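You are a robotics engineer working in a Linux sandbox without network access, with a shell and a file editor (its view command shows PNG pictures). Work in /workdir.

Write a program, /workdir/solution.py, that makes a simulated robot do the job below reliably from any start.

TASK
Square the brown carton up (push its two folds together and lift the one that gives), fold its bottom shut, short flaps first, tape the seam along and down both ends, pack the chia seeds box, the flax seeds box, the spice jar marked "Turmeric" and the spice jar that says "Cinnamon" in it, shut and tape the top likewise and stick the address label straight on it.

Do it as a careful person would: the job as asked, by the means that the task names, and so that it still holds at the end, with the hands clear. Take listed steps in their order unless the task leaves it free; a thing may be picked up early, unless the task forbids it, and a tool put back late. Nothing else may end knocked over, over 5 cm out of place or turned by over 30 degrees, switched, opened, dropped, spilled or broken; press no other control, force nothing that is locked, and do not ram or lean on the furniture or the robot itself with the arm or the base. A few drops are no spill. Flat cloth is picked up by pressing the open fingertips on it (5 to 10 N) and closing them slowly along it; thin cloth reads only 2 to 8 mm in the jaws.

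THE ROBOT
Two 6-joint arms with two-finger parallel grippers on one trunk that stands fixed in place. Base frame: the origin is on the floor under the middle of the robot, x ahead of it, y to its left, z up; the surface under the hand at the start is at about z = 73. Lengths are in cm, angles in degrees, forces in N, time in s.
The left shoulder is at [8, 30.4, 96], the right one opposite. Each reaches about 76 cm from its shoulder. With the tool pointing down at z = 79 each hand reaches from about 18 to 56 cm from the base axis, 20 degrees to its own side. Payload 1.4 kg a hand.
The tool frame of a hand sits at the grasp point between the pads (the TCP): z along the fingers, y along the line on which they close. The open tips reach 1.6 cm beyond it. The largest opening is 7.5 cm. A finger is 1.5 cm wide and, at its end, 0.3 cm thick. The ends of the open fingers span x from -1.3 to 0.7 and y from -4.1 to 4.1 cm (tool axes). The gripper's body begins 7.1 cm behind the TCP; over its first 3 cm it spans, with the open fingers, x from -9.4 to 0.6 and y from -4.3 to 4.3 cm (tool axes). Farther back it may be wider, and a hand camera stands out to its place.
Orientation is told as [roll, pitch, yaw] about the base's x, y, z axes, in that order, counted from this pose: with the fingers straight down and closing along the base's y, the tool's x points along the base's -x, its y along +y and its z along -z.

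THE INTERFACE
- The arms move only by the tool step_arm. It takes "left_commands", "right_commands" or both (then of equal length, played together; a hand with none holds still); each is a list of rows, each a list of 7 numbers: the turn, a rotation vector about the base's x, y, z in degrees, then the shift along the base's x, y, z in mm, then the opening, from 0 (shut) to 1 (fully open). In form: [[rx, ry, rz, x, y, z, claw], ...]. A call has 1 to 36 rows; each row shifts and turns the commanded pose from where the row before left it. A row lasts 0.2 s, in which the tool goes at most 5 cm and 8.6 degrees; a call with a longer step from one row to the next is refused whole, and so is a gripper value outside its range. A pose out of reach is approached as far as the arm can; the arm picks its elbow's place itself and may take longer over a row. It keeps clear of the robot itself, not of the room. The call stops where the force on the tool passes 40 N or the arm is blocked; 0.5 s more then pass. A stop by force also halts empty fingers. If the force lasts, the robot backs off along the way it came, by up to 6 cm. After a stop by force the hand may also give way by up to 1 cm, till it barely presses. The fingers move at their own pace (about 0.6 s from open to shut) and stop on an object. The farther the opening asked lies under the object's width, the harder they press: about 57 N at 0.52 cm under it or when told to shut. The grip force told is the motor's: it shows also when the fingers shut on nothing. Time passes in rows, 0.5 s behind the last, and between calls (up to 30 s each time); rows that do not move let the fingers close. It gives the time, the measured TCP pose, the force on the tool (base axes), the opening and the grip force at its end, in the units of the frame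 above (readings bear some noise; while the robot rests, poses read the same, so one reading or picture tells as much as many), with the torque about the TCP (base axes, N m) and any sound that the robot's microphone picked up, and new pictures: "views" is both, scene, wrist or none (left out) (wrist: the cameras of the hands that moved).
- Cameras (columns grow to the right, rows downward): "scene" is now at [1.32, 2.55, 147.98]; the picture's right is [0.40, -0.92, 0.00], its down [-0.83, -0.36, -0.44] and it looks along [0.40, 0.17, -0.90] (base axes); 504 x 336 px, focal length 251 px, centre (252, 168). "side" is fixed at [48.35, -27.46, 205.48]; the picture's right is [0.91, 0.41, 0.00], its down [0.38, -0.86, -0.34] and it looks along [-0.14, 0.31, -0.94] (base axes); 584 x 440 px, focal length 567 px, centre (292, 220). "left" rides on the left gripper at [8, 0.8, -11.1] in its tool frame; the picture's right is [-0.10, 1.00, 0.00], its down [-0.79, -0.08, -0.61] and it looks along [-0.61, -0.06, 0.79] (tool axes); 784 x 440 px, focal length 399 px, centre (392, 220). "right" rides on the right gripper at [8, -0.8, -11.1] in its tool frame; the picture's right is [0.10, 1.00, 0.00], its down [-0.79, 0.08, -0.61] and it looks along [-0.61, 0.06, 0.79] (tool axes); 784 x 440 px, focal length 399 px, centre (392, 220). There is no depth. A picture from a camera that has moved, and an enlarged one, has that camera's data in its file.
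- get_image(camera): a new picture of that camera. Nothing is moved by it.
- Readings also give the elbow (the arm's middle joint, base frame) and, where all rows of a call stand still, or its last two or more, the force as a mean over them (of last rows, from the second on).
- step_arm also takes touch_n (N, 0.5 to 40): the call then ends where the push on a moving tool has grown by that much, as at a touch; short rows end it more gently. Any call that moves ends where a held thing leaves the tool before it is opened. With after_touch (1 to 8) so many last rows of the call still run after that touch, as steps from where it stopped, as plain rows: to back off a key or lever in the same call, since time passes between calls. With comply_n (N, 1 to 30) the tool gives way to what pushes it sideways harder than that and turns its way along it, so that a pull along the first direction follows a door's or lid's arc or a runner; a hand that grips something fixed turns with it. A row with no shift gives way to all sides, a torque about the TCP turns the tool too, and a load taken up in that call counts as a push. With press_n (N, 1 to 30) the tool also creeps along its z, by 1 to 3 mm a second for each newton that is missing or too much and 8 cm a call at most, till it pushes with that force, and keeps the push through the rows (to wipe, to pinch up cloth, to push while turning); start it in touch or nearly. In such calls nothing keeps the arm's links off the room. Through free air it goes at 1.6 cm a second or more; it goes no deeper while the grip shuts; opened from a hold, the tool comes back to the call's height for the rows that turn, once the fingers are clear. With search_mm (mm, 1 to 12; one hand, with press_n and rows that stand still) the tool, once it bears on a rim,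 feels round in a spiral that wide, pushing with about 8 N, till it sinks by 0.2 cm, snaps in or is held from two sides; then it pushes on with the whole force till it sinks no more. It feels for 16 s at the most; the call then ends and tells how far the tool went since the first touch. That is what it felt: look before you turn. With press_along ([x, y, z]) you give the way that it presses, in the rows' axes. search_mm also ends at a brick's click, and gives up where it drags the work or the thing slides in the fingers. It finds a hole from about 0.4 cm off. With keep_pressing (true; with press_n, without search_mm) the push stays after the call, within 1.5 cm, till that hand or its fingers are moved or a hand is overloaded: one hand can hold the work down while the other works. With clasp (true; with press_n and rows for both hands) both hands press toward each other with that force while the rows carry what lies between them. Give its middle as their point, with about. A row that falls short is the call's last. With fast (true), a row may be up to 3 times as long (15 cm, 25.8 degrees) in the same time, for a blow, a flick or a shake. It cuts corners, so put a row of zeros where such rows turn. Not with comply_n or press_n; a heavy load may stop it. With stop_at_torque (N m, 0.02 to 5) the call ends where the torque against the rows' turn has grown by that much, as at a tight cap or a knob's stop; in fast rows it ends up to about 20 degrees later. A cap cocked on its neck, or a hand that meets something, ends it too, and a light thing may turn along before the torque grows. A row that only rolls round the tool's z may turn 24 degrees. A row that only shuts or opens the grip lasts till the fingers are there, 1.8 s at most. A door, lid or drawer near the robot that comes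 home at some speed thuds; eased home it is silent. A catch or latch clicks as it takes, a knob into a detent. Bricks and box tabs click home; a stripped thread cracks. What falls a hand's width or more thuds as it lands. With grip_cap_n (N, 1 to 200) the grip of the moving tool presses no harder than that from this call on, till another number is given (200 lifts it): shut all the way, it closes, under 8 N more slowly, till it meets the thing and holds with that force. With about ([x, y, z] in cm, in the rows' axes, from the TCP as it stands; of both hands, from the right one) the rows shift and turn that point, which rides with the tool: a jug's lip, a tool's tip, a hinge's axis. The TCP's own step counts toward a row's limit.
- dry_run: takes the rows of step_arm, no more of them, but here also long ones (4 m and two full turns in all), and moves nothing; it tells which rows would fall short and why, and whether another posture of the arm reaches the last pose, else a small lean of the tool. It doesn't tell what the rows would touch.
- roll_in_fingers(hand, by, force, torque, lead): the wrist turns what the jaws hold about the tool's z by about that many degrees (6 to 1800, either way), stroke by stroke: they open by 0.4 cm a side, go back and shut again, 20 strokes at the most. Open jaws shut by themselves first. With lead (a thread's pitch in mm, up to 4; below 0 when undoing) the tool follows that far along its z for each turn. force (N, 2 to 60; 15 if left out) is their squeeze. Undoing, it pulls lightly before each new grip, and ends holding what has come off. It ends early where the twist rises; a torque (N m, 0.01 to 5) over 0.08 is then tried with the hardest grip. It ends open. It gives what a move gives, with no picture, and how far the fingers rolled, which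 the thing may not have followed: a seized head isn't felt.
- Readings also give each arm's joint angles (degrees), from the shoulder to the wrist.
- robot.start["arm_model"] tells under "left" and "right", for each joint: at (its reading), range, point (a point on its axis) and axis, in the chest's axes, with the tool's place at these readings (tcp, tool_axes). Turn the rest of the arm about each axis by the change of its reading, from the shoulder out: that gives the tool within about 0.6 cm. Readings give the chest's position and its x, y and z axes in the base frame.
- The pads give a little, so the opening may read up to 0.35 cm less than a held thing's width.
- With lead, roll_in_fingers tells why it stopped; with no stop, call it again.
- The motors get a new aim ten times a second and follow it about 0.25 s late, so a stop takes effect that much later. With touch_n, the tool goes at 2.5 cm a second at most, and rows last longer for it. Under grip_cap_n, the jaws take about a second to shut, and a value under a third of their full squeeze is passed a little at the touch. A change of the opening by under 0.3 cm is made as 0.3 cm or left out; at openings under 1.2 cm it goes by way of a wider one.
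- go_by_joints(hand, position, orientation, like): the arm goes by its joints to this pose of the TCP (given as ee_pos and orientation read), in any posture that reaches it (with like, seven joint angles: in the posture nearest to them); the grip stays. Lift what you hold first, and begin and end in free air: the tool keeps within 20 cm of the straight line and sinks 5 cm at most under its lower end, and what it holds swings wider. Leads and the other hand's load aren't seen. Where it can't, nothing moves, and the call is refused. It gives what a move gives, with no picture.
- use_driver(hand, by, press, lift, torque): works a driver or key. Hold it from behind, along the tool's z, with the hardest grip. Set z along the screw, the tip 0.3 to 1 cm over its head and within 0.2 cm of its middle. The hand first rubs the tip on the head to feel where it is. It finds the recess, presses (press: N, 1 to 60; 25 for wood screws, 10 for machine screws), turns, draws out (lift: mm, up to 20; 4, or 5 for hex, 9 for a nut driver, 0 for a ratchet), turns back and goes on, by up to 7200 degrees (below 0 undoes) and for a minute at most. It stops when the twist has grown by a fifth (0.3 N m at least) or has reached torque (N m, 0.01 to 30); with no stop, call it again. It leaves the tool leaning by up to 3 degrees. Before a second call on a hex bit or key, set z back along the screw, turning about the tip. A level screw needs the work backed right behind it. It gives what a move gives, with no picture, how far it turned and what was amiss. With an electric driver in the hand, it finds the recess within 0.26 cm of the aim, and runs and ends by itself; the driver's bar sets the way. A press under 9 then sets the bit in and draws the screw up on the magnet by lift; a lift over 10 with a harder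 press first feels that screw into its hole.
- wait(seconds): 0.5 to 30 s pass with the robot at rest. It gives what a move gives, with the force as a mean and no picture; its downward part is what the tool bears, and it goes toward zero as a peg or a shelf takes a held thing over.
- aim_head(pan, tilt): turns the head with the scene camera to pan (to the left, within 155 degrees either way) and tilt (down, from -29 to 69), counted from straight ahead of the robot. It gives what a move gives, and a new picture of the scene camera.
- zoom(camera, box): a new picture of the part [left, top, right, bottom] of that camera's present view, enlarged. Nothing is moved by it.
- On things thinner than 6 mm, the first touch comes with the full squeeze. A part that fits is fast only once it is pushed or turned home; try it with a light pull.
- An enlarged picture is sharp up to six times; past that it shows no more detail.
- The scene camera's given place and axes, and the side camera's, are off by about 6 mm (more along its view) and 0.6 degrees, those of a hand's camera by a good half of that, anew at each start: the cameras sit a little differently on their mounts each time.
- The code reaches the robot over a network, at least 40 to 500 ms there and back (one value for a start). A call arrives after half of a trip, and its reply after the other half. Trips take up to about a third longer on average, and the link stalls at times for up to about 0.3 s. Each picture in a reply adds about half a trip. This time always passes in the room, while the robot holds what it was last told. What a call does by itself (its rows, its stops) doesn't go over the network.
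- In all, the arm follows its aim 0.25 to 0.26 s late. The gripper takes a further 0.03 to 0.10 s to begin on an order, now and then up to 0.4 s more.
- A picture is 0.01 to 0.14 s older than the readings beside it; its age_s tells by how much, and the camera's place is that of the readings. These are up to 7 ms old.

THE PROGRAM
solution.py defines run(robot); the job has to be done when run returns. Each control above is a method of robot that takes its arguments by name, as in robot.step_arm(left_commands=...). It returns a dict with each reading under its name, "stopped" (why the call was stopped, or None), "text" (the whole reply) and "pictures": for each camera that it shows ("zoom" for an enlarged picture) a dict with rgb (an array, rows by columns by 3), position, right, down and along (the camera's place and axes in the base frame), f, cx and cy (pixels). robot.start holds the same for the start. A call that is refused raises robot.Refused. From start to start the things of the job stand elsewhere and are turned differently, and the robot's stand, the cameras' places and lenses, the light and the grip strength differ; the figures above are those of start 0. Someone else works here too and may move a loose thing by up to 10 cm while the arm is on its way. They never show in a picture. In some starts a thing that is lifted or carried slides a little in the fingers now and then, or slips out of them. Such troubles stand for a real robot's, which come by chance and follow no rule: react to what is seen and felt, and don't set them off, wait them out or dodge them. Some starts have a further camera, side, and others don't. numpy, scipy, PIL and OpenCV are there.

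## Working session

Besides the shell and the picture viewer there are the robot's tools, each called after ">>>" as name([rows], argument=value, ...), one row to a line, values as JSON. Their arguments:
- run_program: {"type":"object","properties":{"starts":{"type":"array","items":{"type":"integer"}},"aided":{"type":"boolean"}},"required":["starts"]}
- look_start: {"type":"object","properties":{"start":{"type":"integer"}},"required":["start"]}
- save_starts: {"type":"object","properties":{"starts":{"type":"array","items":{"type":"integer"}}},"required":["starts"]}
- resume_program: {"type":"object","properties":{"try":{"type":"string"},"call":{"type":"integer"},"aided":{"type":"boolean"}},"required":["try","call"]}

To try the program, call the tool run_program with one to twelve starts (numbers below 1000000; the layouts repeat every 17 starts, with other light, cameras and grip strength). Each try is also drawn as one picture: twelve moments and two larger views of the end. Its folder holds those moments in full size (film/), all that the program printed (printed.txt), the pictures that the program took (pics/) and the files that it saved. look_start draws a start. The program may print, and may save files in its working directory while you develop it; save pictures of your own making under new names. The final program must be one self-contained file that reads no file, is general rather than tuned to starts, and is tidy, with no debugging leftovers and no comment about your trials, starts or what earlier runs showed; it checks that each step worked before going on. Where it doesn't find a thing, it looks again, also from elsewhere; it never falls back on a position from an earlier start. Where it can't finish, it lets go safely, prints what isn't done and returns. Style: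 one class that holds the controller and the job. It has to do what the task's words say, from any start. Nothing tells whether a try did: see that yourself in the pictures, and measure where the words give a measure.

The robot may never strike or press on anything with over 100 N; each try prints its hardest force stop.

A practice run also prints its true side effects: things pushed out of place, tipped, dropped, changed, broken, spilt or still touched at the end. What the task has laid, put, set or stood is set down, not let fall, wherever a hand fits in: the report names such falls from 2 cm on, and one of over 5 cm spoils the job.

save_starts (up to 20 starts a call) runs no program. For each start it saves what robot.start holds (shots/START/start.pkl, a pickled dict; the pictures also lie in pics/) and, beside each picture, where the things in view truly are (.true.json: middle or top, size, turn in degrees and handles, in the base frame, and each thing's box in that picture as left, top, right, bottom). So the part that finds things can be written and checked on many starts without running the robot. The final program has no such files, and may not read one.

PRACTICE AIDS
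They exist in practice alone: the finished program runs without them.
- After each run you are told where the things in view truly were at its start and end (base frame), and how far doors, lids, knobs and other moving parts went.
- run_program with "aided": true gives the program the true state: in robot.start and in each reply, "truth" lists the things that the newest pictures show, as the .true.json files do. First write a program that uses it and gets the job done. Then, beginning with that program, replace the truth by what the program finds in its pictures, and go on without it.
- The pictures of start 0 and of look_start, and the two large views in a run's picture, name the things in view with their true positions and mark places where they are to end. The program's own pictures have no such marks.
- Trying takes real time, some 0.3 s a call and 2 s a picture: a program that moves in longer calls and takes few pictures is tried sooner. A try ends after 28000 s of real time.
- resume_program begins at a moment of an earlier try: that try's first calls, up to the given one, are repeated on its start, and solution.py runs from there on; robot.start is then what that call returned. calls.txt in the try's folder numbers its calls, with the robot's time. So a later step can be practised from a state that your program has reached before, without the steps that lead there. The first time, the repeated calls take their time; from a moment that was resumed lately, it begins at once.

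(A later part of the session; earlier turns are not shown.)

View /workdir/view/a.png

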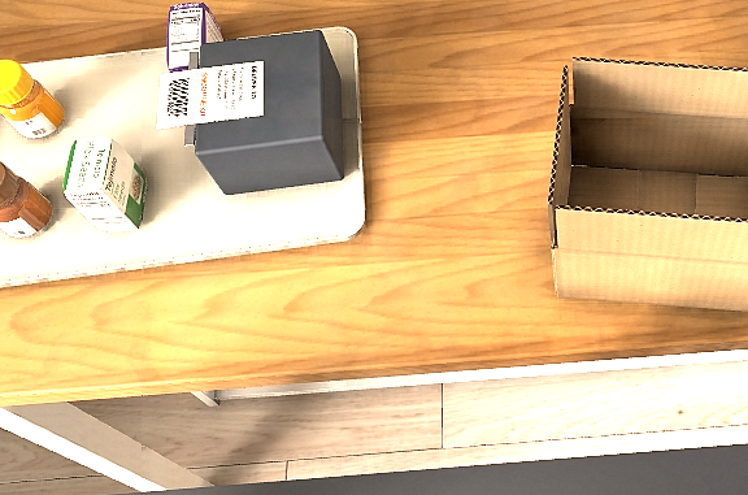

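```bash
cd /workdir && sed -n 125,312p src/c_control.py; grep -n "def tool" -A12 src/a_geometry.py; grep -n "^TIP\|TIP =" src/*.py; grep -n "PACKET_SIZE\|JAR_RADIUS\|GOODS_HEIGHT\|goods_solid\|goods_load\|model_of\|THINGS\[" src/*.py | grep -v "^src/b_models\|^src/k_pack" | cut -c1-170
```

```text
        hopeful = np.flatnonzero(rating > -.5)
        for part in np.array_split(hopeful, len(hopeful) * candidates.shape[1] // 1500 + 1):
            if len(part):
                room = self.clearance(hand, angles[part], obstacles, **options).min(1)
                rating[part] = np.minimum(rating[part], room / 1.2)
        return rating

    def permitted(self, ways):
        """Whether the controller, which has its own measure of the robot's bulk, would let hands follow ways."""
        rows, lead_in, length = {}, 8, max(map(len, ways.values()))
        for hand, way in ways.items():
            frames = self.commands(hand, [with_wrench(waypoint) for waypoint in (*way, *[way[-1]] * (length - len(way)))])
            approach = forward(hand, np.linspace(*inverse(hand, np.array([self.told[hand], frames[0]]))[0], lead_in))[0]
            rows[hand + '_commands'] = [[*row, .5] for row in steps_between(np.concatenate([approach, frames])).tolist()]
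        short = re.findall(r'fall short: row ([\d, ]+)', self.call('dry_run', **rows)['text'])
        return all(int(numbers.split()[-1]) < lead_in for numbers in short)

    def best(self, what, rating, cost=0, ways_of=None):
        """The index of the best of the rated ways to do something; ways_of gives the hands' ways for a dry run."""
        merit, rating = rating - cost + self.whim * self.random.uniform(size=len(rating)), rating.copy()
        for _ in range(40):
            if rating.max() <= -.15:
                break
            index = int(np.argmax(np.where(rating > min(.2, rating.max() - .05), merit, -np.inf)))
            if ways_of is None or self.permitted(ways_of(index)):
                return index
            rating[index] = -1
        raise Trouble('found no way to ' + what)

    def best_plan(self, what, plans):
        return plans[self.best(what, *np.array([(plan['rating'], plan['cost']) for plan in plans]).T)]

    def choose(self, what, hand, candidates, obstacles, cost=0, ways_of=None, **options):
        return candidates[self.best(what, self.rate(hand, candidates, obstacles, **options), cost, ways_of)]

    def along(self, hand, frames, opening=None):
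        """An arm's balls at each of some poses."""
        centres, radii = self.balls(hand, self.solve(hand, frames)[0], opening)
        return centres, widened(radii)

    def plan(self, hand, start, goal, obstacles):
        """Joint angles at the corners of a free way (two trees of postures grown towards each other)."""
        weights = np.array([.7, .7, .6, .4, .35, .25])
        ends = np.array([start, goal])
        end_room = self.clearance(hand, ends, obstacles) - .25

        def free(a, b):
            steps = int(np.linalg.norm((b - a) * weights) / 1.2) + 2
            way = a + (b - a) * np.linspace(0, 1, steps)[:, None]
            from_ends = np.linalg.norm((way[:, None] - ends) * weights, axis=-1)
            needed = np.minimum((end_room + .12 * np.maximum(from_ends - 2, 0)).min(1), 2.5)
            same_posture = abs(self.solve(hand, self.pose_at(hand, way))[0] - way).max() < 2
            return same_posture and (self.clearance(hand, way, obstacles) >= needed).all()

        way = [start, goal] if free(start, goal) else None
        trees = [[[start]], [[goal]]]
        low, high = LOWER + self.errors[hand][:6] + 8, UPPER + self.errors[hand][:6] - 8
        for attempt in range(1500):
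            if way:
                break
            grown, met = trees[attempt % 2], trees[1 - attempt % 2]
            spread = self.random.uniform(8, 50)
            wish = start + (goal - start) * self.random.uniform() + self.random.normal(0, spread, 6) + (0, -10, 0, 0, 0, 0)
            wish = np.clip(wish, low + (0, 0, 15, 0, 8, 0), high - (0, 0, 0, 0, 8, 0))
            branch = min(grown, key=lambda b: np.linalg.norm((b[-1] - wish) * weights))
            wish = branch[-1] + (wish - branch[-1]) * min(1, 35 / np.linalg.norm((wish - branch[-1]) * weights))
            if free(branch[-1], wish):
                grown.append(branch + [wish])
                for twig in sorted(met, key=lambda b: np.linalg.norm((b[-1] - wish) * weights))[:2]:
                    if free(wish, twig[-1]):
                        way = (grown[-1] + twig[::-1])[::-1 if attempt % 2 else 1]
                        break
        if not way:
            raise Trouble(f'found no free way for the {hand} arm')
        for _ in range(12 if len(way) > 2 else 0):
            a, b = np.sort(self.random.uniform(-.5, len(way) - .5, 2)).clip(0, len(way) - 1)
            first, last = (way[int(t)] + (way[math.ceil(t)] - way[int(t)]) * (t % 1) for t in (a, b))
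            if math.ceil(b) - int(a) > 1 and free(first, last):
                way = way[:math.ceil(a)] + [first, last] + way[int(b) + 1:]
        return way

    # ------------------------------------------------------------ moving

    def follow(self, ways, step=2., hold=1, openings=None, **options):
        """Leads hands through waypoints, each a pose or (pose, wrench that the hand exerts about its TCP).

        The joints are soft, so a wrench is made by aiming each joint as far beyond its place as it will give.
        """
        traces = {hand: [self.aim[hand]] for hand in ways}
        for waypoints in zip(*ways.values()):
            legs, count = {}, 1
            for hand, waypoint in zip(ways, waypoints):
                first, pushed = traces[hand][-1]
                last, push = with_wrench(waypoint)
                turned, moved = between(first, last), last[:3, 3] - first[:3, 3]
                legs[hand] = first, pushed, turned, moved, push - pushed
                effort = np.linalg.norm((push - pushed) * (1, 1, 1, .05, .05, .05))
                count = max(count, math.ceil(np.linalg.norm(moved) / step + effort / 2.5 - 1e-6),
                            math.ceil(np.linalg.norm(turned) / min(7, 3 + 2 * step) + effort / 5 - 1e-6))
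            for hand, (first, pushed, turned, moved, more) in legs.items():
                traces[hand] += [(pose(spin(turned * t) @ first[:3, :3], first[:3, 3] + moved * t), pushed + more * t)
                                 for t in np.arange(1, count + 1) / count]
        self.opening.update(openings or {})
        targets = {hand: self.commands(hand, trace[1:] + trace[-1:] * hold) for hand, trace in traces.items()}
        reply = self.send(targets, options)
        self.aim.update({hand: trace[-1] for hand, trace in traces.items()})
        return reply

    def commands(self, hand, trace):
        """The poses to tell the controller so that the hand takes the poses and exerts the wrenches."""
        frames, wrenches = np.array([t[0] for t in trace]), np.array([t[1] for t in trace])
        angles, margin = self.solve(hand, frames)
        if margin.min() < -10:
            raise Trouble(f'the {hand} arm cannot reach that far')
        if self.load[hand]:
            lift = self.load[hand]['weight'] * Z
            wrenches[:, :3] += lift
            wrenches[:, 3:] += np.cross(frames[:, :3, :3] @ self.load[hand]['centre'], lift)
        angles = angles + joint_torques(hand, angles, wrenches) / STIFFNESS \
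            - self.joint_error(hand, angles, self.errors[hand])
        return forward(hand, np.clip(angles, LOWER + (.5, .5, 16, .5, 2, .5), UPPER - (.5, .5, .5, .5, 2, .5)))[0]

    def send(self, targets, options):
        """Turns the poses into rows and plays them."""
        moves = {hand: steps_between(np.array([self.told[hand], *frames])) for hand, frames in targets.items()}
        splits = np.max([np.maximum(np.linalg.norm(move[:, :3], axis=1) / 8.4, np.linalg.norm(move[:, 3:], axis=1) / 49)
                         for move in moves.values()], 0).astype(int) + 1
        rows = {hand: [[*row, min(1., self.opening[hand] / FULL_OPENING)]
                       for row in np.repeat(move / splits[:, None], splits, 0).round(5).tolist()]
                for hand, move in moves.items()}
        total = int(splits.sum())
        for part in np.array_split(np.arange(total), math.ceil(total / 36)):
            reply = self.call('step_arm', **{hand + '_commands': rows[hand][part[0]:part[-1] + 1] for hand in rows},
                              **options)
            if reply['stopped'] or 'out of reach' in reply['text']:
                for hand in rows:
                    self.stay(hand)
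                raise Trouble('an arm was stopped: ' + str(reply['stopped'] or 'out of reach'))
        self.told.update({hand: frames[-1] for hand, frames in targets.items()})
        return reply

    def stay(self, hand):
        """Tells a stopped arm to stay where it is, so that its aim is known again."""
        self.told[hand], self.aim[hand] = self.read_pose(hand), (self.hand_pose(hand), np.zeros(6))
        with contextlib.suppress(self.robot.Refused):
            self.call('go_by_joints', hand=hand, position=self.reading[hand + '_ee_pos'],
                      orientation=self.reading[hand + '_orientation'], like=self.reading[hand + '_joint angles'])

    def move(self, hand, *waypoints, opening=None, **options):
        return self.follow({hand: waypoints}, openings=None if opening is None else {hand: opening}, **options)

    def grip(self, hand, opening, hold=3, **options):
        return self.move(hand, self.aim[hand], opening=opening, hold=hold, **options)

    def steer(self, hand, frames, step=1.):
        """Leads a hand through poses, the first in free air, and makes up at each for its lag. Returns that correction."""
        correction = np.eye(4)
        for frame, limit in zip(frames, itertools.chain([3], itertools.repeat(1.4))):
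            self.move(hand, frame @ correction, step=step, hold=2)
            lag = np.linalg.inv(self.hand_pose(hand)) @ frame
            self.note('steer', frame[:3, :3] @ lag[:3, 3], between(self.hand_pose(hand), frame))
            if np.linalg.norm(apply(lag, TIP * Z) - TIP * Z) > limit:
                raise Trouble(f'something is in the way of the {hand} hand')
            correction = correction @ lag
        return correction

    def travel(self, hand, goal, opening=None, without=(), **options):
        """Takes a hand to a pose round all that is in its way."""
        if opening is not None and abs(opening - self.opening[hand]) > .05:
            self.grip(hand, opening, hold=1)
        angles = self.solve(hand, goal)[0]
        way = self.plan(hand, self.aimed_angles(hand), angles, self.obstacles(without))
        frames = []
        for a, b in zip(way, way[1:]):
            fine = self.pose_at(hand, a + (b - a) * np.linspace(0, 1, 12)[:, None])
            count = max(np.linalg.norm(np.diff(fine[:, :3, 3], axis=0), axis=1).sum() / 3.4,
                        np.linalg.norm(between(fine[:-1], fine[1:]), axis=1).sum() / 6, abs(b - a).max() / 7)
            if count > .01:
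                speeds = np.r_[.5, np.ones(math.ceil(count) - 1), .5]
                frames += list(self.pose_at(hand, a + (b - a) * (np.cumsum(speeds) / speeds.sum())[:, None]))
        return self.move(hand, *frames, goal, step=4.5, **options)

    def park(self, *hands):
        for hand in hands or SIDE:
            goal = standing(20, 55 * SIDE[hand], 60 * SIDE[hand], 100) @ pose(DOWN)
            if not np.allclose(goal, self.aim[hand][0], atol=.01):
                self.travel(hand, goal, hold=0)

108:def tool(along, camera_side, tip):
109-    """The pose of a hand whose fingers point along a direction and end at a point."""
110-    z = unit(along)
111-    y = unit(np.cross(z, camera_side))
112-    return pose(np.stack(np.broadcast_arrays(np.cross(y, z), y, z), -1), tip - TIP * z)
113-
114-
115-def pushing(frame, force, at=TIP * Z, torque=0):
116-    """A waypoint at which a hand exerts a force at a point of its own."""
117-    return frame, np.r_[force, np.cross(frame[:3, :3] @ at, force) + torque]
118-
119-
120-def with_wrench(waypoint):
src/a_geometry.py:27:TIP = 1.6  # from the TCP to the fingers' ends
src/c_control.py:93:            solids['packed'] = [goods_solid(name in JARS, self.carton['frame'] @ place) for name, place in self.packed.items()]
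src/f_survey.py:71:    def model_of(self, name, near):
src/f_survey.py:73:        return lambda values: THINGS[name][2](values, floor)
src/f_survey.py:77:        self.solids[name] = (self.model_of(name, values)(values)[1] if name == 'label'
src/f_survey.py:78:                             else [goods_solid(name in JARS, self.place_of(name))])
src/f_survey.py:82:        level, tone, model, yaws = THINGS[name]
src/f_survey.py:107:            values, quality = fit_model([dict(picture, solids=others)], self.model_of(name, points[i]),
```

```bash
cd /workdir && cp -r src /tmp/src_before_fall && grep -n "slab(" src/*.py | cut -c1-160; cat > /tmp/e.py <<'E'
from tools.ed import sub
M='src/b_models.py'
sub(M,'''PACKET_SIZE, JAR_RADIUS, GOODS_HEIGHT = (5.6, 3.6), 2.15, 7.4
LABEL_SIZE, FEEDER_HEIGHT = (9., 5.8), 7.5
''','''# The sizes of the goods as they stand, and then as they may lie after a fall.
PACKET_SIZES, JAR_SIZES = [(5.6, 3.6, 7.4), (7.4, 3.6, 5.6), (7.4, 5.6, 3.6)], [(4.1, 4.1, 7.4), (7.4, 4.1, 4.1)]
JAR_RADIUS, GOODS_HEIGHT = 2.15, 7.4
LABEL_SIZE, FEEDER_HEIGHT = (9., 5.8), 7.5
''')
s=open(M).read()
a=s.index('def slab('); b=s.index('def label_model')
s=s[:a]+'''def slab(frame, size):
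    return box(frame, (-size[0] / 2, -size[1] / 2, 0), (size[0] / 2, size[1] / 2, size[2]))


def tray_model(values):
    return outline([slab(standing(*values), (*TRAY_SIZE, .9))])


def fallen(size):
    return size[2] < GOODS_HEIGHT


def own_foot(size):
    """The middle of the face that one of the goods should stand on, seen from the middle of that on which it rests."""
    return shift((-size[0] / 2, 0, size[2] / 2)) @ turn(Y, 90) if fallen(size) else np.eye(4)


def packet_model(values, floor, size):
    return outline([slab(standing(*values, floor), np.subtract(size, (.2, .2, .1)))])


def jar_model(values, floor, size):
    frame = standing(*values[:2], values[2] * fallen(size), floor) @ own_foot(size)
    flank = unit(np.cross(frame[:3, 2], frame[:3, 3] - HEAD)) * JAR_RADIUS
    flanks = np.array([apply(frame, np.outer([.1, 4.6], Z)) + side * flank for side in (1, -1)])
    return joined(drum(frame, JAR_RADIUS, .1, 4.6), drum(frame, 1.95, 5.5, 7.3), (flanks[:2 * fallen(size)], []))


def goods_grip(size, lean, offset=0, camera_side=1):
    """A hand's pose on one of the goods: near the top of one that stands, low on one that lies."""
    fingers = -sin(lean) * X - cos(lean) * Z
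    tip = (.8, 0, size[2] / 2 - .7) if fallen(size) else (offset, 0, size[2] - 1) + .9 * fingers
    return tool(fingers, camera_side * X, tip)


def goods_load(size, grip):
    """What a hand has to know of a jar or packet that it holds."""
    if size == JAR_SIZES[0]:
        balls = np.array([(0, 0, z, JAR_RADIUS) for z in (.8, 3, 5.2)])
    else:
        balls = np.array([(x * (size[0] / 2 - .7), y * (size[1] / 2 - .7), z, .8)
                          for x in (1, -1) for y in (1, -1) for z in np.linspace(.5, size[2] - .6, 3)])
    frame = np.linalg.inv(grip)
    return {'frame': frame, 'weight': 1., 'centre': apply(frame, size[2] / 2 * Z),
            'balls': np.column_stack([apply(frame, balls[:, :3]), balls[:, 3]])}


def feeder_model(values, floor, size):
    """The label, whose free end points along x, and the feeder under it."""
    frame = standing(*values, floor + size[2])
    return outline([slab(frame, (*size[:2], .02)), box(frame, (-9.75, -6, -size[2]), (2.05, 6, 0))])


'''+s[b:]
a=s.index('# For each thing: the level'); b=s.index('# Where each of the goods is to stand')
s=s[:a]+'''# For each thing: its top's tones against the tray's, its model and its sizes.
THINGS = {
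    'label': ((.2, .12, -.02), feeder_model, [(*LABEL_SIZE, FEEDER_HEIGHT)]),
    'chia seeds box': ((-.3, .3, -.33), packet_model, PACKET_SIZES),
    'flax seeds box': ((.2, .13, .01), packet_model, PACKET_SIZES),
    'turmeric jar': ((-.32, -1.4, .55), jar_model, JAR_SIZES),
    'cinnamon jar': ((-.8, -.52, -.03), jar_model, JAR_SIZES)}
'''+s[b:]
s=s.replace("WORK_SPOT = np.array([42, -18, TABLE])","WORK_SPOT, HEAD = np.array([42, -18, TABLE]), np.array([1, 0, 148])")
s=s.replace("\n\n\n\n# ---------------------------------------------------------------- the other things","\n\n\n# ---------------------------------------------------------------- the other things")
open(M,'w').write(s)
C='src/c_control.py'
sub(C,"[goods_solid(name in JARS, self.carton['frame'] @ place) for name, place in self.packed.items()]","[slab(self.carton['frame'] @ place, self.sizes[name]) for name, place in self.packed.items()]")
sub(C,"""        self.things = {}
""","""        self.things = {}
        self.sizes = {name: sizes[0] for name, (_, _, sizes) in THINGS.items()}
        self.dropped = set()
""")
F='src/f_survey.py'
s=open(F).read()
a=s.index('    def model_of('); b=s.index('    def survey(')
s=s[:a]+'''    def model_of(self, name, near, size=None):
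        floor = self.floor_at(*near[:2])
        return lambda values: THINGS[name][1](values, floor, size or self.sizes[name])

    def note_thing(self, name, values):
        self.things[name] = values
        self.solids[name] = (self.model_of(name, values)(values)[1] if name == 'label'
                             else [slab(self.place_of(name), self.sizes[name])])

    def match_thing(self, name, size, picture):
        """The best few fits of a thing around the goods' tray and around where it was last, each as quality and values."""
        tray, level = self.solids['trays'][0], TRAY_FLOOR + size[2]
        middle = tray[0][:2, 3]
        last = self.things.get(name, middle)[:2]
        points = table_grid(np.minimum(middle - 28, last - 11), np.maximum(middle + 28, last + 11), .5, level)
        off_tray = box_distance(points * (1, 1, 0) + TABLE * Z, tray)
        image = cv2.GaussianBlur(top_view(picture, points), (0, 0), 1.4)
        bare_tray = (off_tray < .1) & (abs(self.paleness(image) - 1) < .3)
        if not bare_tray.any():
            return []
        washed_out = np.outer([1, .8, .6], THINGS[name][0])[:, None, None] + np.median(image[bare_tray], 0)
        likeness = -.5 * np.nan_to_num(np.linalg.norm((image - washed_out) * (.4, 1, 2), axis=-1).min(0), nan=1)
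        near = np.linalg.norm(points[..., :2] - last, axis=-1) < 11
        likeness[~near & ((off_tray > 6) | fallen(size))] = -1
        if name in self.dropped:
            likeness[near] = np.maximum(likeness[near], -.12)
        others = [solid for other in (*THINGS, 'card') if other != name for solid in self.solids.get(other, [])]
        for solid in others + [box(self.carton['frame'], (-10, -7, -12), (10, 7, 12))] * bool(self.carton['skew'] > 50):
            likeness[box_distance(points - Z, solid) < 1] = -1
        points, likeness = points[likeness > -.3], likeness[likeness > -.3]
        if not len(points):
            return []
        period = 180 if size in PACKET_SIZES else 15 if size == JAR_SIZES[0] else 360
        yaws, model, found = np.arange(0, period, 15), self.model_of(name, middle, size), []
        scores = np.array([scan(picture, model, np.r_[middle, yaw], points - (*middle, level)) for yaw in yaws]) + likeness
        for _ in range(4):
            k, i = np.unravel_index(scores.argmax(), scores.shape)
            scores[abs(wrap(yaws - yaws[k], period))[:, None] + 20 * np.linalg.norm(points - points[i], axis=1) < 45] = -9
            values, quality = fit_model([dict(picture, solids=others)], self.model_of(name, points[i], size),
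                                        (*points[i, :2], yaws[k]), (.6, .6, 8), (.3, .15, .08))
            found.append((quality + likeness[i], values))
        return found

    def find_thing(self, name, picture):
        """Looks for the label or for one of the goods, which may show any of its faces if it has been dropped."""
        sizes = THINGS[name][2][:None if name in self.dropped else 1]
        quality, values, size = max(((*fit, size) for size in sizes for fit in self.match_thing(name, size, picture)),
                                    key=lambda fit: fit[0], default=(0, None, None))
        self.note('found', name, quality, values, size)
        if quality < .1:
            raise Trouble('did not find the ' + name)
        self.sizes[name] = size
        self.note_thing(name, values)

'''+s[b:]
s=s.replace("""        for name in names:
            self.search(lambda view""","""        for name in sorted(names, key=lambda name: name in self.dropped):
            self.search(lambda view""")
open(F,'w').write(s)
K='src/k_pack.py'
s=open(K).read()
a=s.index('    def goods_plan('); b=s.index('    def packing_plans(')
s=s[:a]+'''    def goods_plan(self, hand, name, grip, lowered, obstacles, cost):
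        """How a hand takes one of the goods with a grip and lowers it through one of some rows of poses."""
        size = self.sizes[name]
        turns = np.arange(0, 360, 15 if size == JAR_SIZES[0] else 180)
        takes = shift(np.outer([7, 4.4, 0], Z)) @ (self.place_of(name) @ turn(Z, turns) @ grip)[:, None]
        taking = self.rate(hand, takes, self.obstacles([name]), opening=jaws_for(size), other=())
        self.load[hand] = goods_load(size, grip)
        lowering = self.rate(hand, lowered @ grip, obstacles, opening=size[1] + .8, other=())
        self.load[hand] = None
        upside_down = turns / 400 * (size == JAR_SIZES[1])
        first = np.argmax(taking - abs(self.solve(hand, takes[:, -1])[0][:, 5]) / 500 - upside_down)
        last = np.argmax(lowering - cost)
        return {'rating': min(taking[first], lowering[last]), 'hand': hand, 'grip': grip, 'take': takes[first],
                'lowering': lowering[last], 'lowered': lowered[last], 'cost': cost[last] + upside_down[first]}

'''+s[b:]
s=s.replace('''            plans += [self.goods_plan(hand, name, lean, offset, lowered, obstacles, tilt / 500 + inset / 2)
''','''            plans += [self.goods_plan(hand, name, goods_grip(self.sizes[name], lean, offset), lowered, obstacles,
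                                      tilt / 500 + inset / 2 + abs(lean - 15) / 200 + offset**2 / 10)
''')
a=s.index('    def nearing_plans('); b=s.index('    def check_packed(')
s=s[:a]+'''    def free_spots(self, name, hand):
        """Free spots near one of the goods that are handy for a hand: x, y, the heading from its shoulder, and a cost."""
        x, y = grid(np.arange(self.table_edge + 4, 60, 1.), np.arange(-25, 45, 1.))
        points = np.column_stack([x, y, 0 * x + TABLE + 5])
        tray, half = self.solids['trays'][0]
        off_rim = abs(box_distance(points, (tray, half + 99 * Z)))
        room = np.min([box_distance(points, solid) for solid in self.obstacles(['table', 'trays', 'robot', name])], 0)
        offsets = points - (6, 30 * SIDE[hand], 0)
        radius, heading = np.hypot(*offsets.T[:2]), np.degrees(np.arctan2(offsets[:, 1], offsets[:, 0]))
        in_carton = np.linalg.norm(points - self.carton['frame'][:3, 3], axis=1) < 15
        cost = np.maximum(radius - 38, 30 - radius) + 9 * (np.maximum(6 - room, 0) + np.maximum(4 - off_rim, 0) + 9 * in_carton)
        best = np.argsort(cost + np.hypot(x - self.things[name][0], y - self.things[name][1]) / 3)[:36:3]
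        return np.column_stack([x, y, heading, cost / 50])[best]

    def standing_plans(self, name, spots, twists, grips):
        """Ways to stand one of the goods on one of some spots, turned by one of some twists, with one of some grips."""
        index, twist = grid(range(len(spots)), twists)
        x, y, heading, cost = spots[index].T
        frames = standing(x, y, heading + twist, self.floor_at(x, y)) @ np.linalg.inv(own_foot(self.sizes[name]))
        lowered, obstacles = shift(np.outer([8, 2.5, 0], Z)) @ frames[:, None], self.obstacles(['table', 'trays', name])
        return [self.goods_plan(hand, name, goods_grip(self.sizes[name], lean, 0, side), lowered, obstacles,
                                cost + abs(lean - 15) / 200) for hand in SIDE for lean, side in grips]

    def stand_goods_up(self, name):
        """Stands one of the goods that has fallen over up again, and looks for it anew."""
        spots = np.vstack([self.free_spots(name, hand) for hand in SIDE])
        plans = self.standing_plans(name, spots, np.arange(0, 360, 30), list(zip(*grid([25, 35, 45, 55], [1, -1]))))
        plan = self.best_plan(f'stand the {name} up', plans)
        self.note('stand up', name, plan['hand'], plan['rating'], plan['take'][-1, :3, 2], plan['lowered'][-1, :3, 3])
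        self.carry_goods(name, plan['hand'], plan['grip'], plan['take'], plan['lowered'])
        self.park()
        self.find_things([name], self.overview())
        if fallen(self.sizes[name]):
            raise Trouble(f'the {name} does not stand')

    def pack(self, name):
        """Takes one of the goods and stands it in the carton, by way of a handier spot if need be."""
        if fallen(self.sizes[name]):
            self.stand_goods_up(name)
        for attempt in range(2):
            plans = self.packing_plans(name)
            direct = attempt or max(plan['rating'] for plan in plans) > .15
            if not direct:
                spots = self.free_spots(name, max(plans, key=lambda plan: plan['lowering'])['hand'])
                twists = np.arange(0, 360, 15) if name in JARS else [0, 180, 15, 195, -15, 165]
                plans = self.standing_plans(name, spots, twists, [(lean, 1) for lean in range(-45, 46, 15)])
            plan = self.best_plan('pack the ' + name, plans)
            self.note(name, direct, plan['hand'], plan['rating'], plan['grip'][:3, 2], plan['lowered'][-1, :3, 3])
            self.carry_goods(name, plan['hand'], plan['grip'], plan['take'], plan['lowered'])
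            if direct:
                self.packed[name], self.solids[name] = np.linalg.inv(self.carton['frame']) @ plan['lowered'][-1], []
                self.check_packed(name, plan['hand'])
                self.settle_packet(name, plan)
                return

'''+s[b:]
s=s.replace("self.look(corners(goods_solid(False, place)))","self.look(corners(slab(place, self.sizes[name])))")
s=s.replace("""            values, quality = fit_best([picture], lambda v: packet_model(v, place[2, 3]), guesses, (.5, .5, 4), blurs=(.35, .18, .08))
""","""            values, quality = fit_best([picture], lambda v: packet_model(v, place[2, 3], self.sizes[name]), guesses,
                                       (.5, .5, 4), blurs=(.35, .18, .08))
""")
s=s.replace("""        jar, way = name in JARS, lowered @ grip
        self.park(OTHER[hand])
        self.travel(hand, take[1], 6.2, hold=2)
""","""        size, way = self.sizes[name], lowered @ grip
        self.park(OTHER[hand])
        self.travel(hand, take[1], jaws_for(size), hold=2)
""")
s=s.replace("grip_cap_n=20 if jar else 16","grip_cap_n=20 if name in JARS or fallen(size) else 16")
s=s.replace("if not 3.1 < self.width(hand) < 4.4:","if abs(self.width(hand) - size[1] + .1) > .5:")
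s=s.replace("dict(goods_load(jar, grip), name=name","dict(goods_load(size, grip), name=name")
s=s.replace("[goods_solid(jar, lowered[-1])]","[slab(lowered[-1], size)]")
s=s.replace("""        self.things[name] = np.r_[lowered[-1, :2, 3], yaw_of(lowered[-1])]
""","""        foot = lowered[-1] @ own_foot(size)
        self.things[name] = np.r_[foot[:2, 3], yaw_of(foot)]
""")
s=s.replace("opening=self.width(hand) + 1, hold=3)\n        self.move(hand, *way[-2::-1][:4], hold=0)","opening=self.width(hand) + 1, hold=3)\n        self.move(hand, *way[-2::-1][:4], hold=0)")
open(K,'w').write(s)
sub(M,'''def goods_load(size, grip):''','''def jaws_for(size):
    """How far a hand opens to take one of the goods."""
    return 6.2 if size[1] < 5 else FULL_OPENING


def goods_load(size, grip):''')
J='src/m_job.py'
sub(J,"""            if self.load[hand] and self.load[hand]['name'] != 'label' and self.width(hand) < 1:
                self.load[hand] = None
""","""            name = self.load[hand] and self.load[hand]['name']
            if name and name != 'label' and self.width(hand) < 1:
                self.load[hand] = None
                if name in PLACES:
                    self.dropped.add(name)
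                    self.things[name][:2] = self.fingertip(hand)[:2]
""")
sub(J,"self.grip(hand, 6.2)","self.grip(hand, jaws_for(self.sizes[name]))")
E
PYTHONPATH=. python3 /tmp/e.py; grep -n "slab(\|FEEDER_HEIGHT\|feeder_model\|goods_solid" src/l_label.py src/[g-j]*.py | cut -c1-200; grep -h "width" runs/087_start*/log.txt | awk '{print $2}' | sort -n | uniq -c | tr '\n' ' '
```

```text
src/b_models.py:130:def slab(frame, size, height):
src/b_models.py:135:    return outline([slab(standing(*values), TRAY_SIZE, .9)])
src/b_models.py:139:    return outline([slab(standing(*values, floor), np.subtract(PACKET_SIZE, .2), GOODS_HEIGHT - .1)])
src/b_models.py:148:    return slab(frame, (4.1, 4.1) if jar else PACKET_SIZE, GOODS_HEIGHT)
src/b_models.py:165:    return outline([slab(frame, LABEL_SIZE, .02), box(frame, (-9.75, -6, -FEEDER_HEIGHT), (2.05, 6, 0))])
src/j_gun.py:5:        points = corners(slab(self.solids['trays'][1][0], (46, 46), 4))
src/j_tape.py:36:        picture = self.look(corners(slab(carton_top(self.carton), (LENGTH, WIDTH), FLAP)))
src/j_tape.py:132:        self.clear_view(corners(slab(top, (LENGTH + 2, WIDTH), 0)))
src/l_label.py:53:        picture = self.look(corners(slab(frame, (14, 11), 1)), 5)
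src/l_label.py:98:        picture = self.look(corners(slab(expected, (18, 14), 1)), 5)
src/l_label.py:19:        label = self.place_of('label') @ shift(FEEDER_HEIGHT * Z)
src/l_label.py:53:        picture = self.look(corners(slab(frame, (14, 11), 1)), 5)
src/l_label.py:98:        picture = self.look(corners(slab(expected, (18, 14), 1)), 5)
src/j_gun.py:5:        points = corners(slab(self.solids['trays'][1][0], (46, 46), 4))
src/j_tape.py:36:        picture = self.look(corners(slab(carton_top(self.carton), (LENGTH, WIDTH), FLAP)))
src/j_tape.py:132:        self.clear_view(corners(slab(top, (LENGTH + 2, WIDTH), 0)))
      7 3.52       1 3.53       3 3.54       7 3.55       3 3.56       1 3.58       1 3.59       2 3.60       3 3.80       1 3.81       2 3.82       2 3.83       8 3.84       4 3.85       2 3.86 
```

```bash
cd /workdir && cat > /tmp/e.py <<'E'
from tools.ed import sub
sub('src/j_gun.py',"(46, 46), 4)","(46, 46, 4))")
sub('src/j_tape.py',"(LENGTH, WIDTH), FLAP)","(LENGTH, WIDTH, FLAP))")
sub('src/j_tape.py',"(LENGTH + 2, WIDTH), 0)","(LENGTH + 2, WIDTH, 0))")
sub('src/l_label.py',"(14, 11), 1)","(14, 11, 1))")
sub('src/l_label.py',"(18, 14), 1)","(18, 14, 1))")
sub('src/k_pack.py',"opening=size[1] + .8","opening=max(4.6, size[1] + .5)")
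E
PYTHONPATH=. python3 /tmp/e.py
cat > dev/fall.py <<'E'
def run(robot):
    import sys
    out = sys.stdout; sys.stdout = open('log.txt', 'w', buffering=1)
    b = Dev(robot); R = np.random.default_rng(int(robot.start['left_ee_pos'][0] * 100))
    def tr(name):
        b.call('get_image', camera='scene')
        key = name.split()[0]
        return [(t['centre'], t['yaw'], t['tilt']) for t in b.truth if key in t['name'].lower()]
    try:
        b.survey(); b.mark('survey')
        for name in PLACES:
          try:
            size = b.sizes[name]; flat = name not in JARS and R.uniform() < .5
            lie = THINGS[name][2][2 if flat else 1]
            if flat:
                b.things[name] = b.things[name] + (0, 0, 90); b.sizes[name] = size = (3.6, 5.6, 7.4)
            spots = np.vstack([b.free_spots(name, h) for h in SIDE]); index, twist = grid(range(len(spots)), np.arange(0, 360, 30))
            x, y, hd, cost = spots[index].T
            frames = standing(x, y, hd + twist, b.floor_at(x, y)) @ own_foot(lie)
            lowered = shift(np.outer([8, 2.5, 0], Z)) @ frames[:, None]; cost = cost + R.uniform(0, .6, len(cost))
            plans = []
            for hand in SIDE:
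                for lean in (-20, -35, -50):
                    for side in (1, -1):
                        f = -sin(lean) * X - cos(lean) * Z
                        plans.append(b.goods_plan(hand, name, tool(f, side * X, (0, 0, 4.6)), lowered, b.obstacles(['table', 'trays', name]), cost))
            plan = b.best_plan('lay', plans)
            b.carry_goods(name, plan['hand'], plan['grip'], plan['take'], plan['lowered'])
            b.park(); b.dropped.add(name); b.sizes[name] = THINGS[name][2][0]; b.things[name] = b.things[name] + np.r_[R.normal(0, 2.5, 2), 0]
            print('LAID', name, lie, tr(name))
            P = b.overview(); keep('ov_' + name.split()[0], dict(P=P, state=b.state(), truth=tr(name), lie=lie))
            b.find_things([name], P)
            if fallen(b.sizes[name]): b.stand_goods_up(name)
            print('AFTER', name, b.sizes[name], b.things[name], tr(name))
          except Trouble as e:
            print('TROUBLE', name, e); b.free_hands()
    except Exception: traceback.print_exc(file=sys.stdout)
    sys.stdout = out; L = open('log.txt').read().splitlines()
    print(*[l[:150] for l in L if l.startswith(('LAID', 'AFTER', 'TROUBLE', 'Trace'))], L[-1][:90], sep='\n')
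E
./build dev/allm.py && timeout 550 python3 tools/mock3.py dev/allm.py 3 2>&1 | tail -12 | cut -c1-160
```

```text
[198] in ['pack', 'carry_goods']
3 TROUBLE did not get hold of the chia seeds box ['do_job', '_ins', 'go', '<lambda>', 'pack', 'carry_goods']
```

```bash
cd /workdir && grep -n "width" tools/mock3.py dev/allm.py | head
```

```text
tools/mock3.py:10:        for h,(p,R) in s.P.items(): r.update({h+'_ee_pos':p,h+'_orientation':Rotation.from_matrix(R@DOWN).as_euler('xyz',degrees=True),h+'_contact_force':[0,0,0],h+'_ft_torque':[0,0,0],h+'_gripper_width':s.w[h]})
```

```bash
cd /workdir && cat tools/mock3.py | cut -c1-260; cat dev/allm.py | cut -c1-200
```

```text
"""runs a dev function against a robot that only follows its commands; vision is replaced by the stored overview"""
import sys; sys.path.insert(0,'/workdir')
from S import *
class M:
    def __init__(s,start):
        s.st=pickle.load(open(f'/workdir/shots/{start}/start.pkl','rb')); s.t=0
        s.P={h:(np.array(s.st[h+'_ee_pos']),Rotation.from_euler('xyz',s.st[h+'_orientation'],degrees=True).as_matrix()@DOWN) for h in SIDE}; s.w={'left':7.49,'right':7.49}; s.start=s.rep()
    def rep(s):
        p=s.st['pictures']; r={'stopped':None,'text':'','truth':[],'clock':s.t,'pictures':dict(p,zoom=p['scene'])}
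        for h,(p,R) in s.P.items(): r.update({h+'_ee_pos':p,h+'_orientation':Rotation.from_matrix(R@DOWN).as_euler('xyz',degrees=True),h+'_contact_force':[0,0,0],h+'_ft_torque':[0,0,0],h+'_gripper_width':s.w[h]})
        return r
    def step_arm(s,**k):
        for h in s.P:
            rows=k.get(h+'_commands',[]); assert len(rows)<=36
            for r in rows:
                assert np.linalg.norm(r[:3])<8.6 and np.linalg.norm(r[3:6])<50
                p,R=s.P[h]; s.P[h]=(p+np.array(r[3:6])/10,Rotation.from_rotvec(r[:3],degrees=True).as_matrix()@R); s.w[h]=7.49*r[6]
        s.t+=.8+.2*max(len(k.get(h+'_commands',[])) for h in SIDE); return s.rep()
    def __getattr__(s,n): return lambda **k:s.rep()
class Mock(Dev):
    def __init__(s,start):
        super().__init__(M(start)); s.s=start
        f=f'/tmp/mock{start}.pkl'
        if not os.path.exists(f):
            o=latest(start,'overview'); s.head=o; s.park(); s.take_tone_of_wood(o); s.find_furniture(o); super().find_flat_carton(o); super().find_gun(o)
            for n in THINGS: super().find_thing(n,o)
            del s.solids['unknown']; d={k:v for k,v in s.__dict__.items() if k in('solids','things','carton','wood','table_edge')}; d['head']=dict(o,rgb=o['rgb'][:9,:9],fields={}); pickle.dump(d,open(f,'wb'))
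        else: s.park()
        s.__dict__.update(pickle.load(open(f,'rb')))
    def survey(s): pass
    def mark(s,tag): pass
    def mine(s,*a): pass
    def tell(s,*a,**k): pass
    def note(s,*a):
        if s.verbose: super().note(*a)
    def overview(s): return {}
    def take_flap(s,hand,way,gap): s.travel(hand,way[0],gap); s.move(hand,way[1]); s.grip(hand,.3)
    def snap(s,*a): pass
    def look(s,*a,**k): return {}
    def find_flat_carton(s,p): pass
    def find_gun(s,p): pass
    def find_thing(s,*a): pass
    def check_carton(s,*a,**k): s.park()
    def feel_for_strip(s,e,o): s.move('left',e); return e
if os.path.exists('/workdir/dev/mockmore.py'): exec(open('/workdir/dev/mockmore.py').read())
if __name__=='__main__':
    src=open(sys.argv[1]).read().replace('Dev(robot)','robot').replace('b.verbose = True','b.verbose = VERB'); VERB=len(sys.argv)==3; exec(src)
    for st in map(int,sys.argv[2:]):
        b=Mock(st); t=time.time()
        try: run(b); print(st,'mock ok t=%.0f cpu=%.0f'%(b.robot.t,time.time()-t))
        except Trouble as e: print(st,'TROUBLE',e,[f.name for f in traceback.extract_tb(sys.exc_info()[2])[2:]])
def run(robot):
    b = Dev(robot); b.do_job()
```

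```bash
cd /workdir && grep -n "width" -B1 -A3 dev/mockmore.py | cut -c1-220 | head -20
```

```text
8-    r = CartonPacker.grip(s, hand, opening, hold, **o)
9:    if opening == 0 and 'grip_cap_n' in o: s.reading[hand + '_gripper_width'] = {10: 3.5, 20: 3.85, 200: 2.1}.get(o['grip_cap_n'], .3)
10-    return r
11-Mock.grip = _grip
12-Mock.steer = lambda s, hand, frames, **o: (s.move(hand, *frames), np.eye(4))[1]
```

```bash
cd /workdir && sed -i 's/{10: 3.5, 20/{10: 3.5, 16: 3.5, 20/' dev/mockmore.py && timeout 550 python3 tools/mock3.py dev/allm.py 3 2>&1 | tail -3 | cut -c1-160; ./build dev/fall.py
```

```text
The carton is packed, taped and labelled.
3 mock ok t=1218 cpu=21
```

>>> run_program(starts=[1,5,9], aided=true)

```text
start 1: the program ran to its end; ended at 455 s after 215 calls; force stops 0; side effects: none; picture: runs/096_start1/film.png
truly, at the start (base frame, cm): brown carton middle [40.9, -8.2, 73.2], turned -102.0 degrees; chia seeds box middle [47.4, 16.7, 77.2], turned 97.0 degrees; brown carton inside top [36.8, -7.4, 79.8], turned -102.0 degrees; flax seeds box middle [46.8, 27.3, 77.2], turned 88.0 degrees; spice jar middle [55.9, 17.3, 77.0], turned 103.0 degrees; spice jar middle [55.3, 27.8, 77.0], turned 85.0 degrees; address label middle [37.0, 21.3, 81.0], turned 93.0 degrees; brown carton left bottom flap middle [33.8, -4.2, 73.8], turned to 0.0 degrees (shut 90.0, open 0.0); brown carton front bottom flap middle [32.9, -6.6, 73.2], turned to 0.0 degrees (shut 90.0, open 0.0); brown carton left wall middle [41.4, -5.8, 73.8], turned to 2.0 degrees (shut 90.0, open 0.0); brown carton back bottom flap middle [30.3, -19.3, 74.0], turned to 0.0 degrees (shut 90.0, open 0.0); brown carton back wall middle [38.3, -20.9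, 74.0], turned to 178.0 degrees (shut 90.0, open 0.0); brown carton left top flap middle [49.0, -7.3, 73.8], turned to 0.0 degrees (shut 90.0, open 0.0); brown carton front top flap middle [48.9, -9.8, 73.2], turned to 0.0 degrees (shut 90.0, open 0.0); label feeder middle [33.2, 21.1, 77.2], turned 93.0 degrees; brown carton back top flap middle [46.3, -22.6, 74.0], turned to 0.0 degrees (shut 90.0, open 0.0)
truly, at the end (base frame, cm): chia seeds box middle [47.5, 16.6, 77.2], turned 99.0 degrees; brown carton inside top [36.8, -7.4, 79.8], turned -102.0 degrees; flax seeds box middle [38.0, 43.3, 75.8], turned 0.0 degrees; spice jar middle [27.2, -1.4, 76.5], turned 40.0 degrees; spice jar middle [48.7, 26.8, 77.0], turned 10.0 degrees; address label middle [37.0, 21.3, 81.0], turned 93.0 degrees; red tape gun middle [44.1, -48.7, 76.4], turned 11.0 degrees; parcel fittings tray middle [44.3, -49.2, 73.4], turned -79.0 degrees; label feeder middle [33.2, 21.1, 77.2], turned 93.0 degrees; lid middle [48.7, 26.8, 79.9], turned 10.0 degrees
truly, parts that move: brown carton left bottom flap turns from 90 (shut) to 0 (open) degrees: 0 at the start, 0 to 0 on the way, 0 at the end; brown carton front bottom flap turns from 90 (shut) to 0 (open) degrees: 0 at the start, 0 to 0 on the way, 0 at the end; brown carton left wall turns from 90 (shut) to 0 (open) degrees: 2 at the start, 2 to 2 on the way, 2 at the end; brown carton back bottom flap turns from 90 (shut) to 0 (open) degrees: 0 at the start, 0 to 0 on the way, 0 at the end; brown carton back wall turns from 90 (shut) to 0 (open) degrees: 178 at the start, 178 to 178 on the way, 178 at the end; brown carton left top flap turns from 90 (shut) to 0 (open) degrees: 0 at the start, 0 to 0 on the way, 0 at the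 end; brown carton front top flap turns from 90 (shut) to 0 (open) degrees: 0 at the start, 0 to 0 on the way, 0 at the end; brown carton back top flap turns from 90 (shut) to 0 (open) degrees: 0 at the start, 0 to 0 on the way, 0 at the end
TROUBLE chia seeds box something is in the way of the left hand
LAID flax seeds box (7.4, 3.6, 5.6) [([38.0, 43.3, 75.8], 0.0, 90)]
AFTER flax seeds box (5.6, 3.6, 7.4) [37.97 43.42 53.31] [([38.0, 43.3, 75.8], 0.0, 90)]
LAID turmeric jar (7.4, 4.1, 4.1) []
AFTER turmeric jar (4.1, 4.1, 7.4) [27.38 -1.09  0.01] []
LAID cinnamon jar (7.4, 4.1, 4.1) []
AFTER cinnamon jar (4.1, 4.1, 7.4) [49.07 27.19  0.15] []
AFTER cinnamon jar (4.1, 4.1, 7.4) [49.07 27.19  0.15] []

start 5: the program ran to its end; ended at 412 s after 182 calls; force stops 1, the hardest at 40 N; side effects: none; picture: runs/096_start5/film.png
truly, at the start (base frame, cm): brown carton middle [34.4, -13.4, 73.2], turned -92.0 degrees; chia seeds box middle [36.9, 15.4, 77.2], turned -87.0 degrees; brown carton inside top [30.2, -13.3, 79.8], turned -92.0 degrees; flax seeds box middle [36.7, 4.7, 77.2], turned -96.0 degrees; spice jar middle [28.4, 15.4, 77.0], turned -81.0 degrees; spice jar middle [28.2, 4.9, 77.0], turned -99.0 degrees; address label middle [46.9, 10.1, 81.0], turned -91.0 degrees; lid middle [28.4, 15.4, 79.9], turned -81.0 degrees; lid middle [28.2, 4.9, 79.9], turned -99.0 degrees; brown carton left wall middle [34.5, -10.9, 73.8], turned to 2.0 degrees (shut 90.0, open 0.0); brown carton left bottom flap middle [26.7, -10.7, 73.8], turned to 0.0 degrees (shut 90.0, open 0.0); brown carton front bottom flap middle [26.3, -13.2, 73.2], turned to 0.0 degrees (shut 90.0, open 0.0); brown carton left top flap middle [42.2, -11.1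, 73.8], turned to 0.0 degrees (shut 90.0, open 0.0); parcel parts tray middle [40.8, 10.2, 73.4], turned -91.0 degrees; brown carton front top flap middle [42.5, -13.6, 73.2], turned to 0.0 degrees (shut 90.0, open 0.0); brown carton back wall middle [34.1, -26.4, 74.0], turned to 178.0 degrees (shut 90.0, open 0.0)
truly, at the end (base frame, cm): brown carton middle [34.4, -13.4, 73.2], turned -92.0 degrees; chia seeds box middle [37.0, 15.0, 77.2], turned -87.0 degrees; brown carton inside top [30.2, -13.3, 79.8], turned -92.0 degrees; flax seeds box middle [37.0, 4.5, 77.2], turned -96.0 degrees; spice jar middle [39.8, 26.7, 76.5], turned -66.0 degrees; spice jar middle [28.3, 4.6, 77.0], turned -98.0 degrees; address label middle [46.9, 10.1, 81.0], turned -91.0 degrees; red tape gun middle [39.3, -48.0, 76.4], turned -3.0 degrees; parcel fittings tray middle [39.4, -48.6, 73.4], turned -93.0 degrees; brown carton back bottom flap middle [25.9, -26.2, 74.0], turned to 0.0 degrees (shut 90.0, open 0.0); lid middle [39.8, 26.7, 79.4], turned -66.0 degrees; brown carton back wall middle [34.1, -26.4, 74.0], turned to 178.0 degrees (shut 90.0, open 0.0); brown carton back top flap middle [42.2, -26.6, 74.0], turned to 0.0 degrees (shut 90.0, open 0.0)
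truly, parts that move: brown carton left wall turns from 90 (shut) to 0 (open) degrees: 2 at the start, 2 to 2 on the way, 2 at the end; brown carton left bottom flap turns from 90 (shut) to 0 (open) degrees: 0 at the start, 0 to 0 on the way, 0 at the end; brown carton front bottom flap turns from 90 (shut) to 0 (open) degrees: 0 at the start, 0 to 0 on the way, 0 at the end; brown carton left top flap turns from 90 (shut) to 0 (open) degrees: 0 at the start, 0 to 0 on the way, 0 at the end; brown carton front top flap turns from 90 (shut) to 0 (open) degrees: 0 at the start, 0 to 0 on the way, 0 at the end; brown carton back wall turns from 90 (shut) to 0 (open) degrees: 178 at the start, 178 to 178 on the way, 178 at the end; brown carton back bottom flap turns from 90 (shut) to 0 (open) degrees: 0 at the start, 0 to 0 on the way, 0 at the end; brown carton back top flap turns from 90 (shut) to 0 (open) degrees: 0 at the start, 0 to 0 on the way, 0 at the end
TROUBLE chia seeds box something is in the way of the left hand
TROUBLE flax seeds box something is in the way of the left hand
LAID turmeric jar (7.4, 4.1, 4.1) []
AFTER turmeric jar (4.1, 4.1, 7.4) [39.85 27.2   0.04] []
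TROUBLE cinnamon jar an arm was stopped: stopped in row 3 (left hand): the force on the tool passed its limit at 40 N (the readings are from after the
TROUBLE cinnamon jar an arm was stopped: stopped in row 3 (left hand): the force on the to

start 9: the program ran to its end; ended at 531 s after 251 calls; force stops 0; side effects: none; picture: runs/096_start9/film.png
truly, at the start (base frame, cm): brown carton middle [42.8, -20.7, 73.2], turned -42.0 degrees; chia seeds box middle [34.0, 11.9, 77.2], turned 4.0 degrees; brown carton inside top [40.0, -23.9, 79.8], turned -42.0 degrees; flax seeds box middle [44.7, 11.9, 77.2], turned -5.0 degrees; spice jar middle [34.3, 3.4, 77.0], turned 10.0 degrees; spice jar middle [44.8, 3.4, 77.0], turned -8.0 degrees; address label middle [39.2, 22.0, 81.0], turned 0.0 degrees; lid middle [34.3, 3.4, 79.9], turned 10.0 degrees; lid middle [44.8, 3.4, 79.9], turned -8.0 degrees; parcel parts tray middle [39.2, 15.9, 73.4], turned 0.0 degrees; label feeder middle [39.2, 25.8, 77.2], turned 0.0 degrees; brown carton left bottom flap middle [35.7, -24.8, 73.8], turned to 0.0 degrees (shut 90.0, open 0.0); brown carton left wall middle [41.0, -19.0, 73.8], turned to 2.0 degrees (shut 90.0, open 0.0); brown carton front bottom flap middle [37.3, -26.7, 73.2], turned to 0.0 degrees (shut 90.0, open 0.0); brown carton left top flap middle [46.2, -13.3, 73.8], turned to 0.0 degrees (shut 90.0, open 0.0); brown carton front top flap middle [48.3, -14.7, 73.2], turned to 0.0 degrees (shut 90.0, open 0.0)
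truly, at the end (base frame, cm): brown carton middle [42.8, -20.7, 73.2], turned -42.0 degrees; chia seeds box middle [31.6, -10.2, 76.7], turned 67.0 degrees; brown carton inside top [40.0, -23.9, 79.8], turned -42.0 degrees; flax seeds box middle [37.3, 12.0, 77.2], turned 1.0 degrees; spice jar middle [37.7, 39.4, 76.5], turned -119.0 degrees; spice jar middle [32.9, 4.6, 75.6], turned -132.0 degrees; address label middle [39.2, 22.0, 81.0], turned 0.0 degrees; lid middle [37.7, 39.4, 79.4], turned -119.0 degrees; red tape gun middle [43.0, -55.8, 76.4], turned 2.0 degrees; parcel fittings tray middle [43.2, -56.3, 73.4], turned -88.0 degrees; label feeder middle [39.2, 25.8, 77.2], turned 0.0 degrees; brown carton back bottom flap middle [46.9, -35.5, 74.0], turned to 0.0 degrees (shut 90.0, open 0.0); brown carton front bottom flap middle [37.3, -26.7, 73.2], turned to 0.0 degrees (shut 90.0, open 0.0); brown carton left bottom flap middle [35.7, -24.8, 73.8], turned to 0.0 degrees (shut 90.0, open 0.0); brown carton right bottom flap middle [49.0, -36.9, 73.4], turned to -0.0 degrees (shut 90.0, open 0.0)
truly, parts that move: brown carton left bottom flap turns from 90 (shut) to 0 (open) degrees: 0 at the start, 0 to 0 on the way, 0 at the end; brown carton left wall turns from 90 (shut) to 0 (open) degrees: 2 at the start, 2 to 2 on the way, 2 at the end; brown carton front bottom flap turns from 90 (shut) to 0 (open) degrees: 0 at the start, 0 to 0 on the way, 0 at the end; brown carton left top flap turns from 90 (shut) to 0 (open) degrees: 0 at the start, 0 to 0 on the way, 0 at the end; brown carton front top flap turns from 90 (shut) to 0 (open) degrees: 0 at the start, 0 to 0 on the way, 0 at the end; brown carton back bottom flap turns from 90 (shut)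 to 0 (open) degrees: 0 at the start, 0 to 0 on the way, 0 at the end; brown carton back wall turns from 90 (shut) to 0 (open) degrees: 178 at the start, 178 to 178 on the way, 178 at the end; brown carton back top flap turns from 90 (shut) to 0 (open) degrees: 0 at the start, 0 to 0 on the way, 0 at the end
LAID chia seeds box (7.4, 3.6, 5.6) [([32.5, -9.4, 75.8], -76.0, 90)]
AFTER chia seeds box (5.6, 3.6, 7.4) [32.71 -9.43 67.55] [([31.6, -10.2, 76.7], 67.0, 180)]
LAID flax seeds box (7.4, 3.6, 5.6) [([27.7, -17.7, 75.8], 26.0, 90)]
AFTER flax seeds box (5.6, 3.6, 7.4) [38.29 13.11  1.3 ] [([37.3, 12.0, 77.2], 1.0, 0)]
LAID turmeric jar (7.4, 4.1, 4.1) []
AFTER turmeric jar (4.1, 4.1, 7.4) [38.82 41.01 -0.08] []
LAID cinnamon jar (7.4, 4.1, 4.1) []
TROUBLE cinnamon jar the cinnamon jar is no longer where it was
TROUBLE cinnamon jar the cinnamon jar is no longer where it was
```

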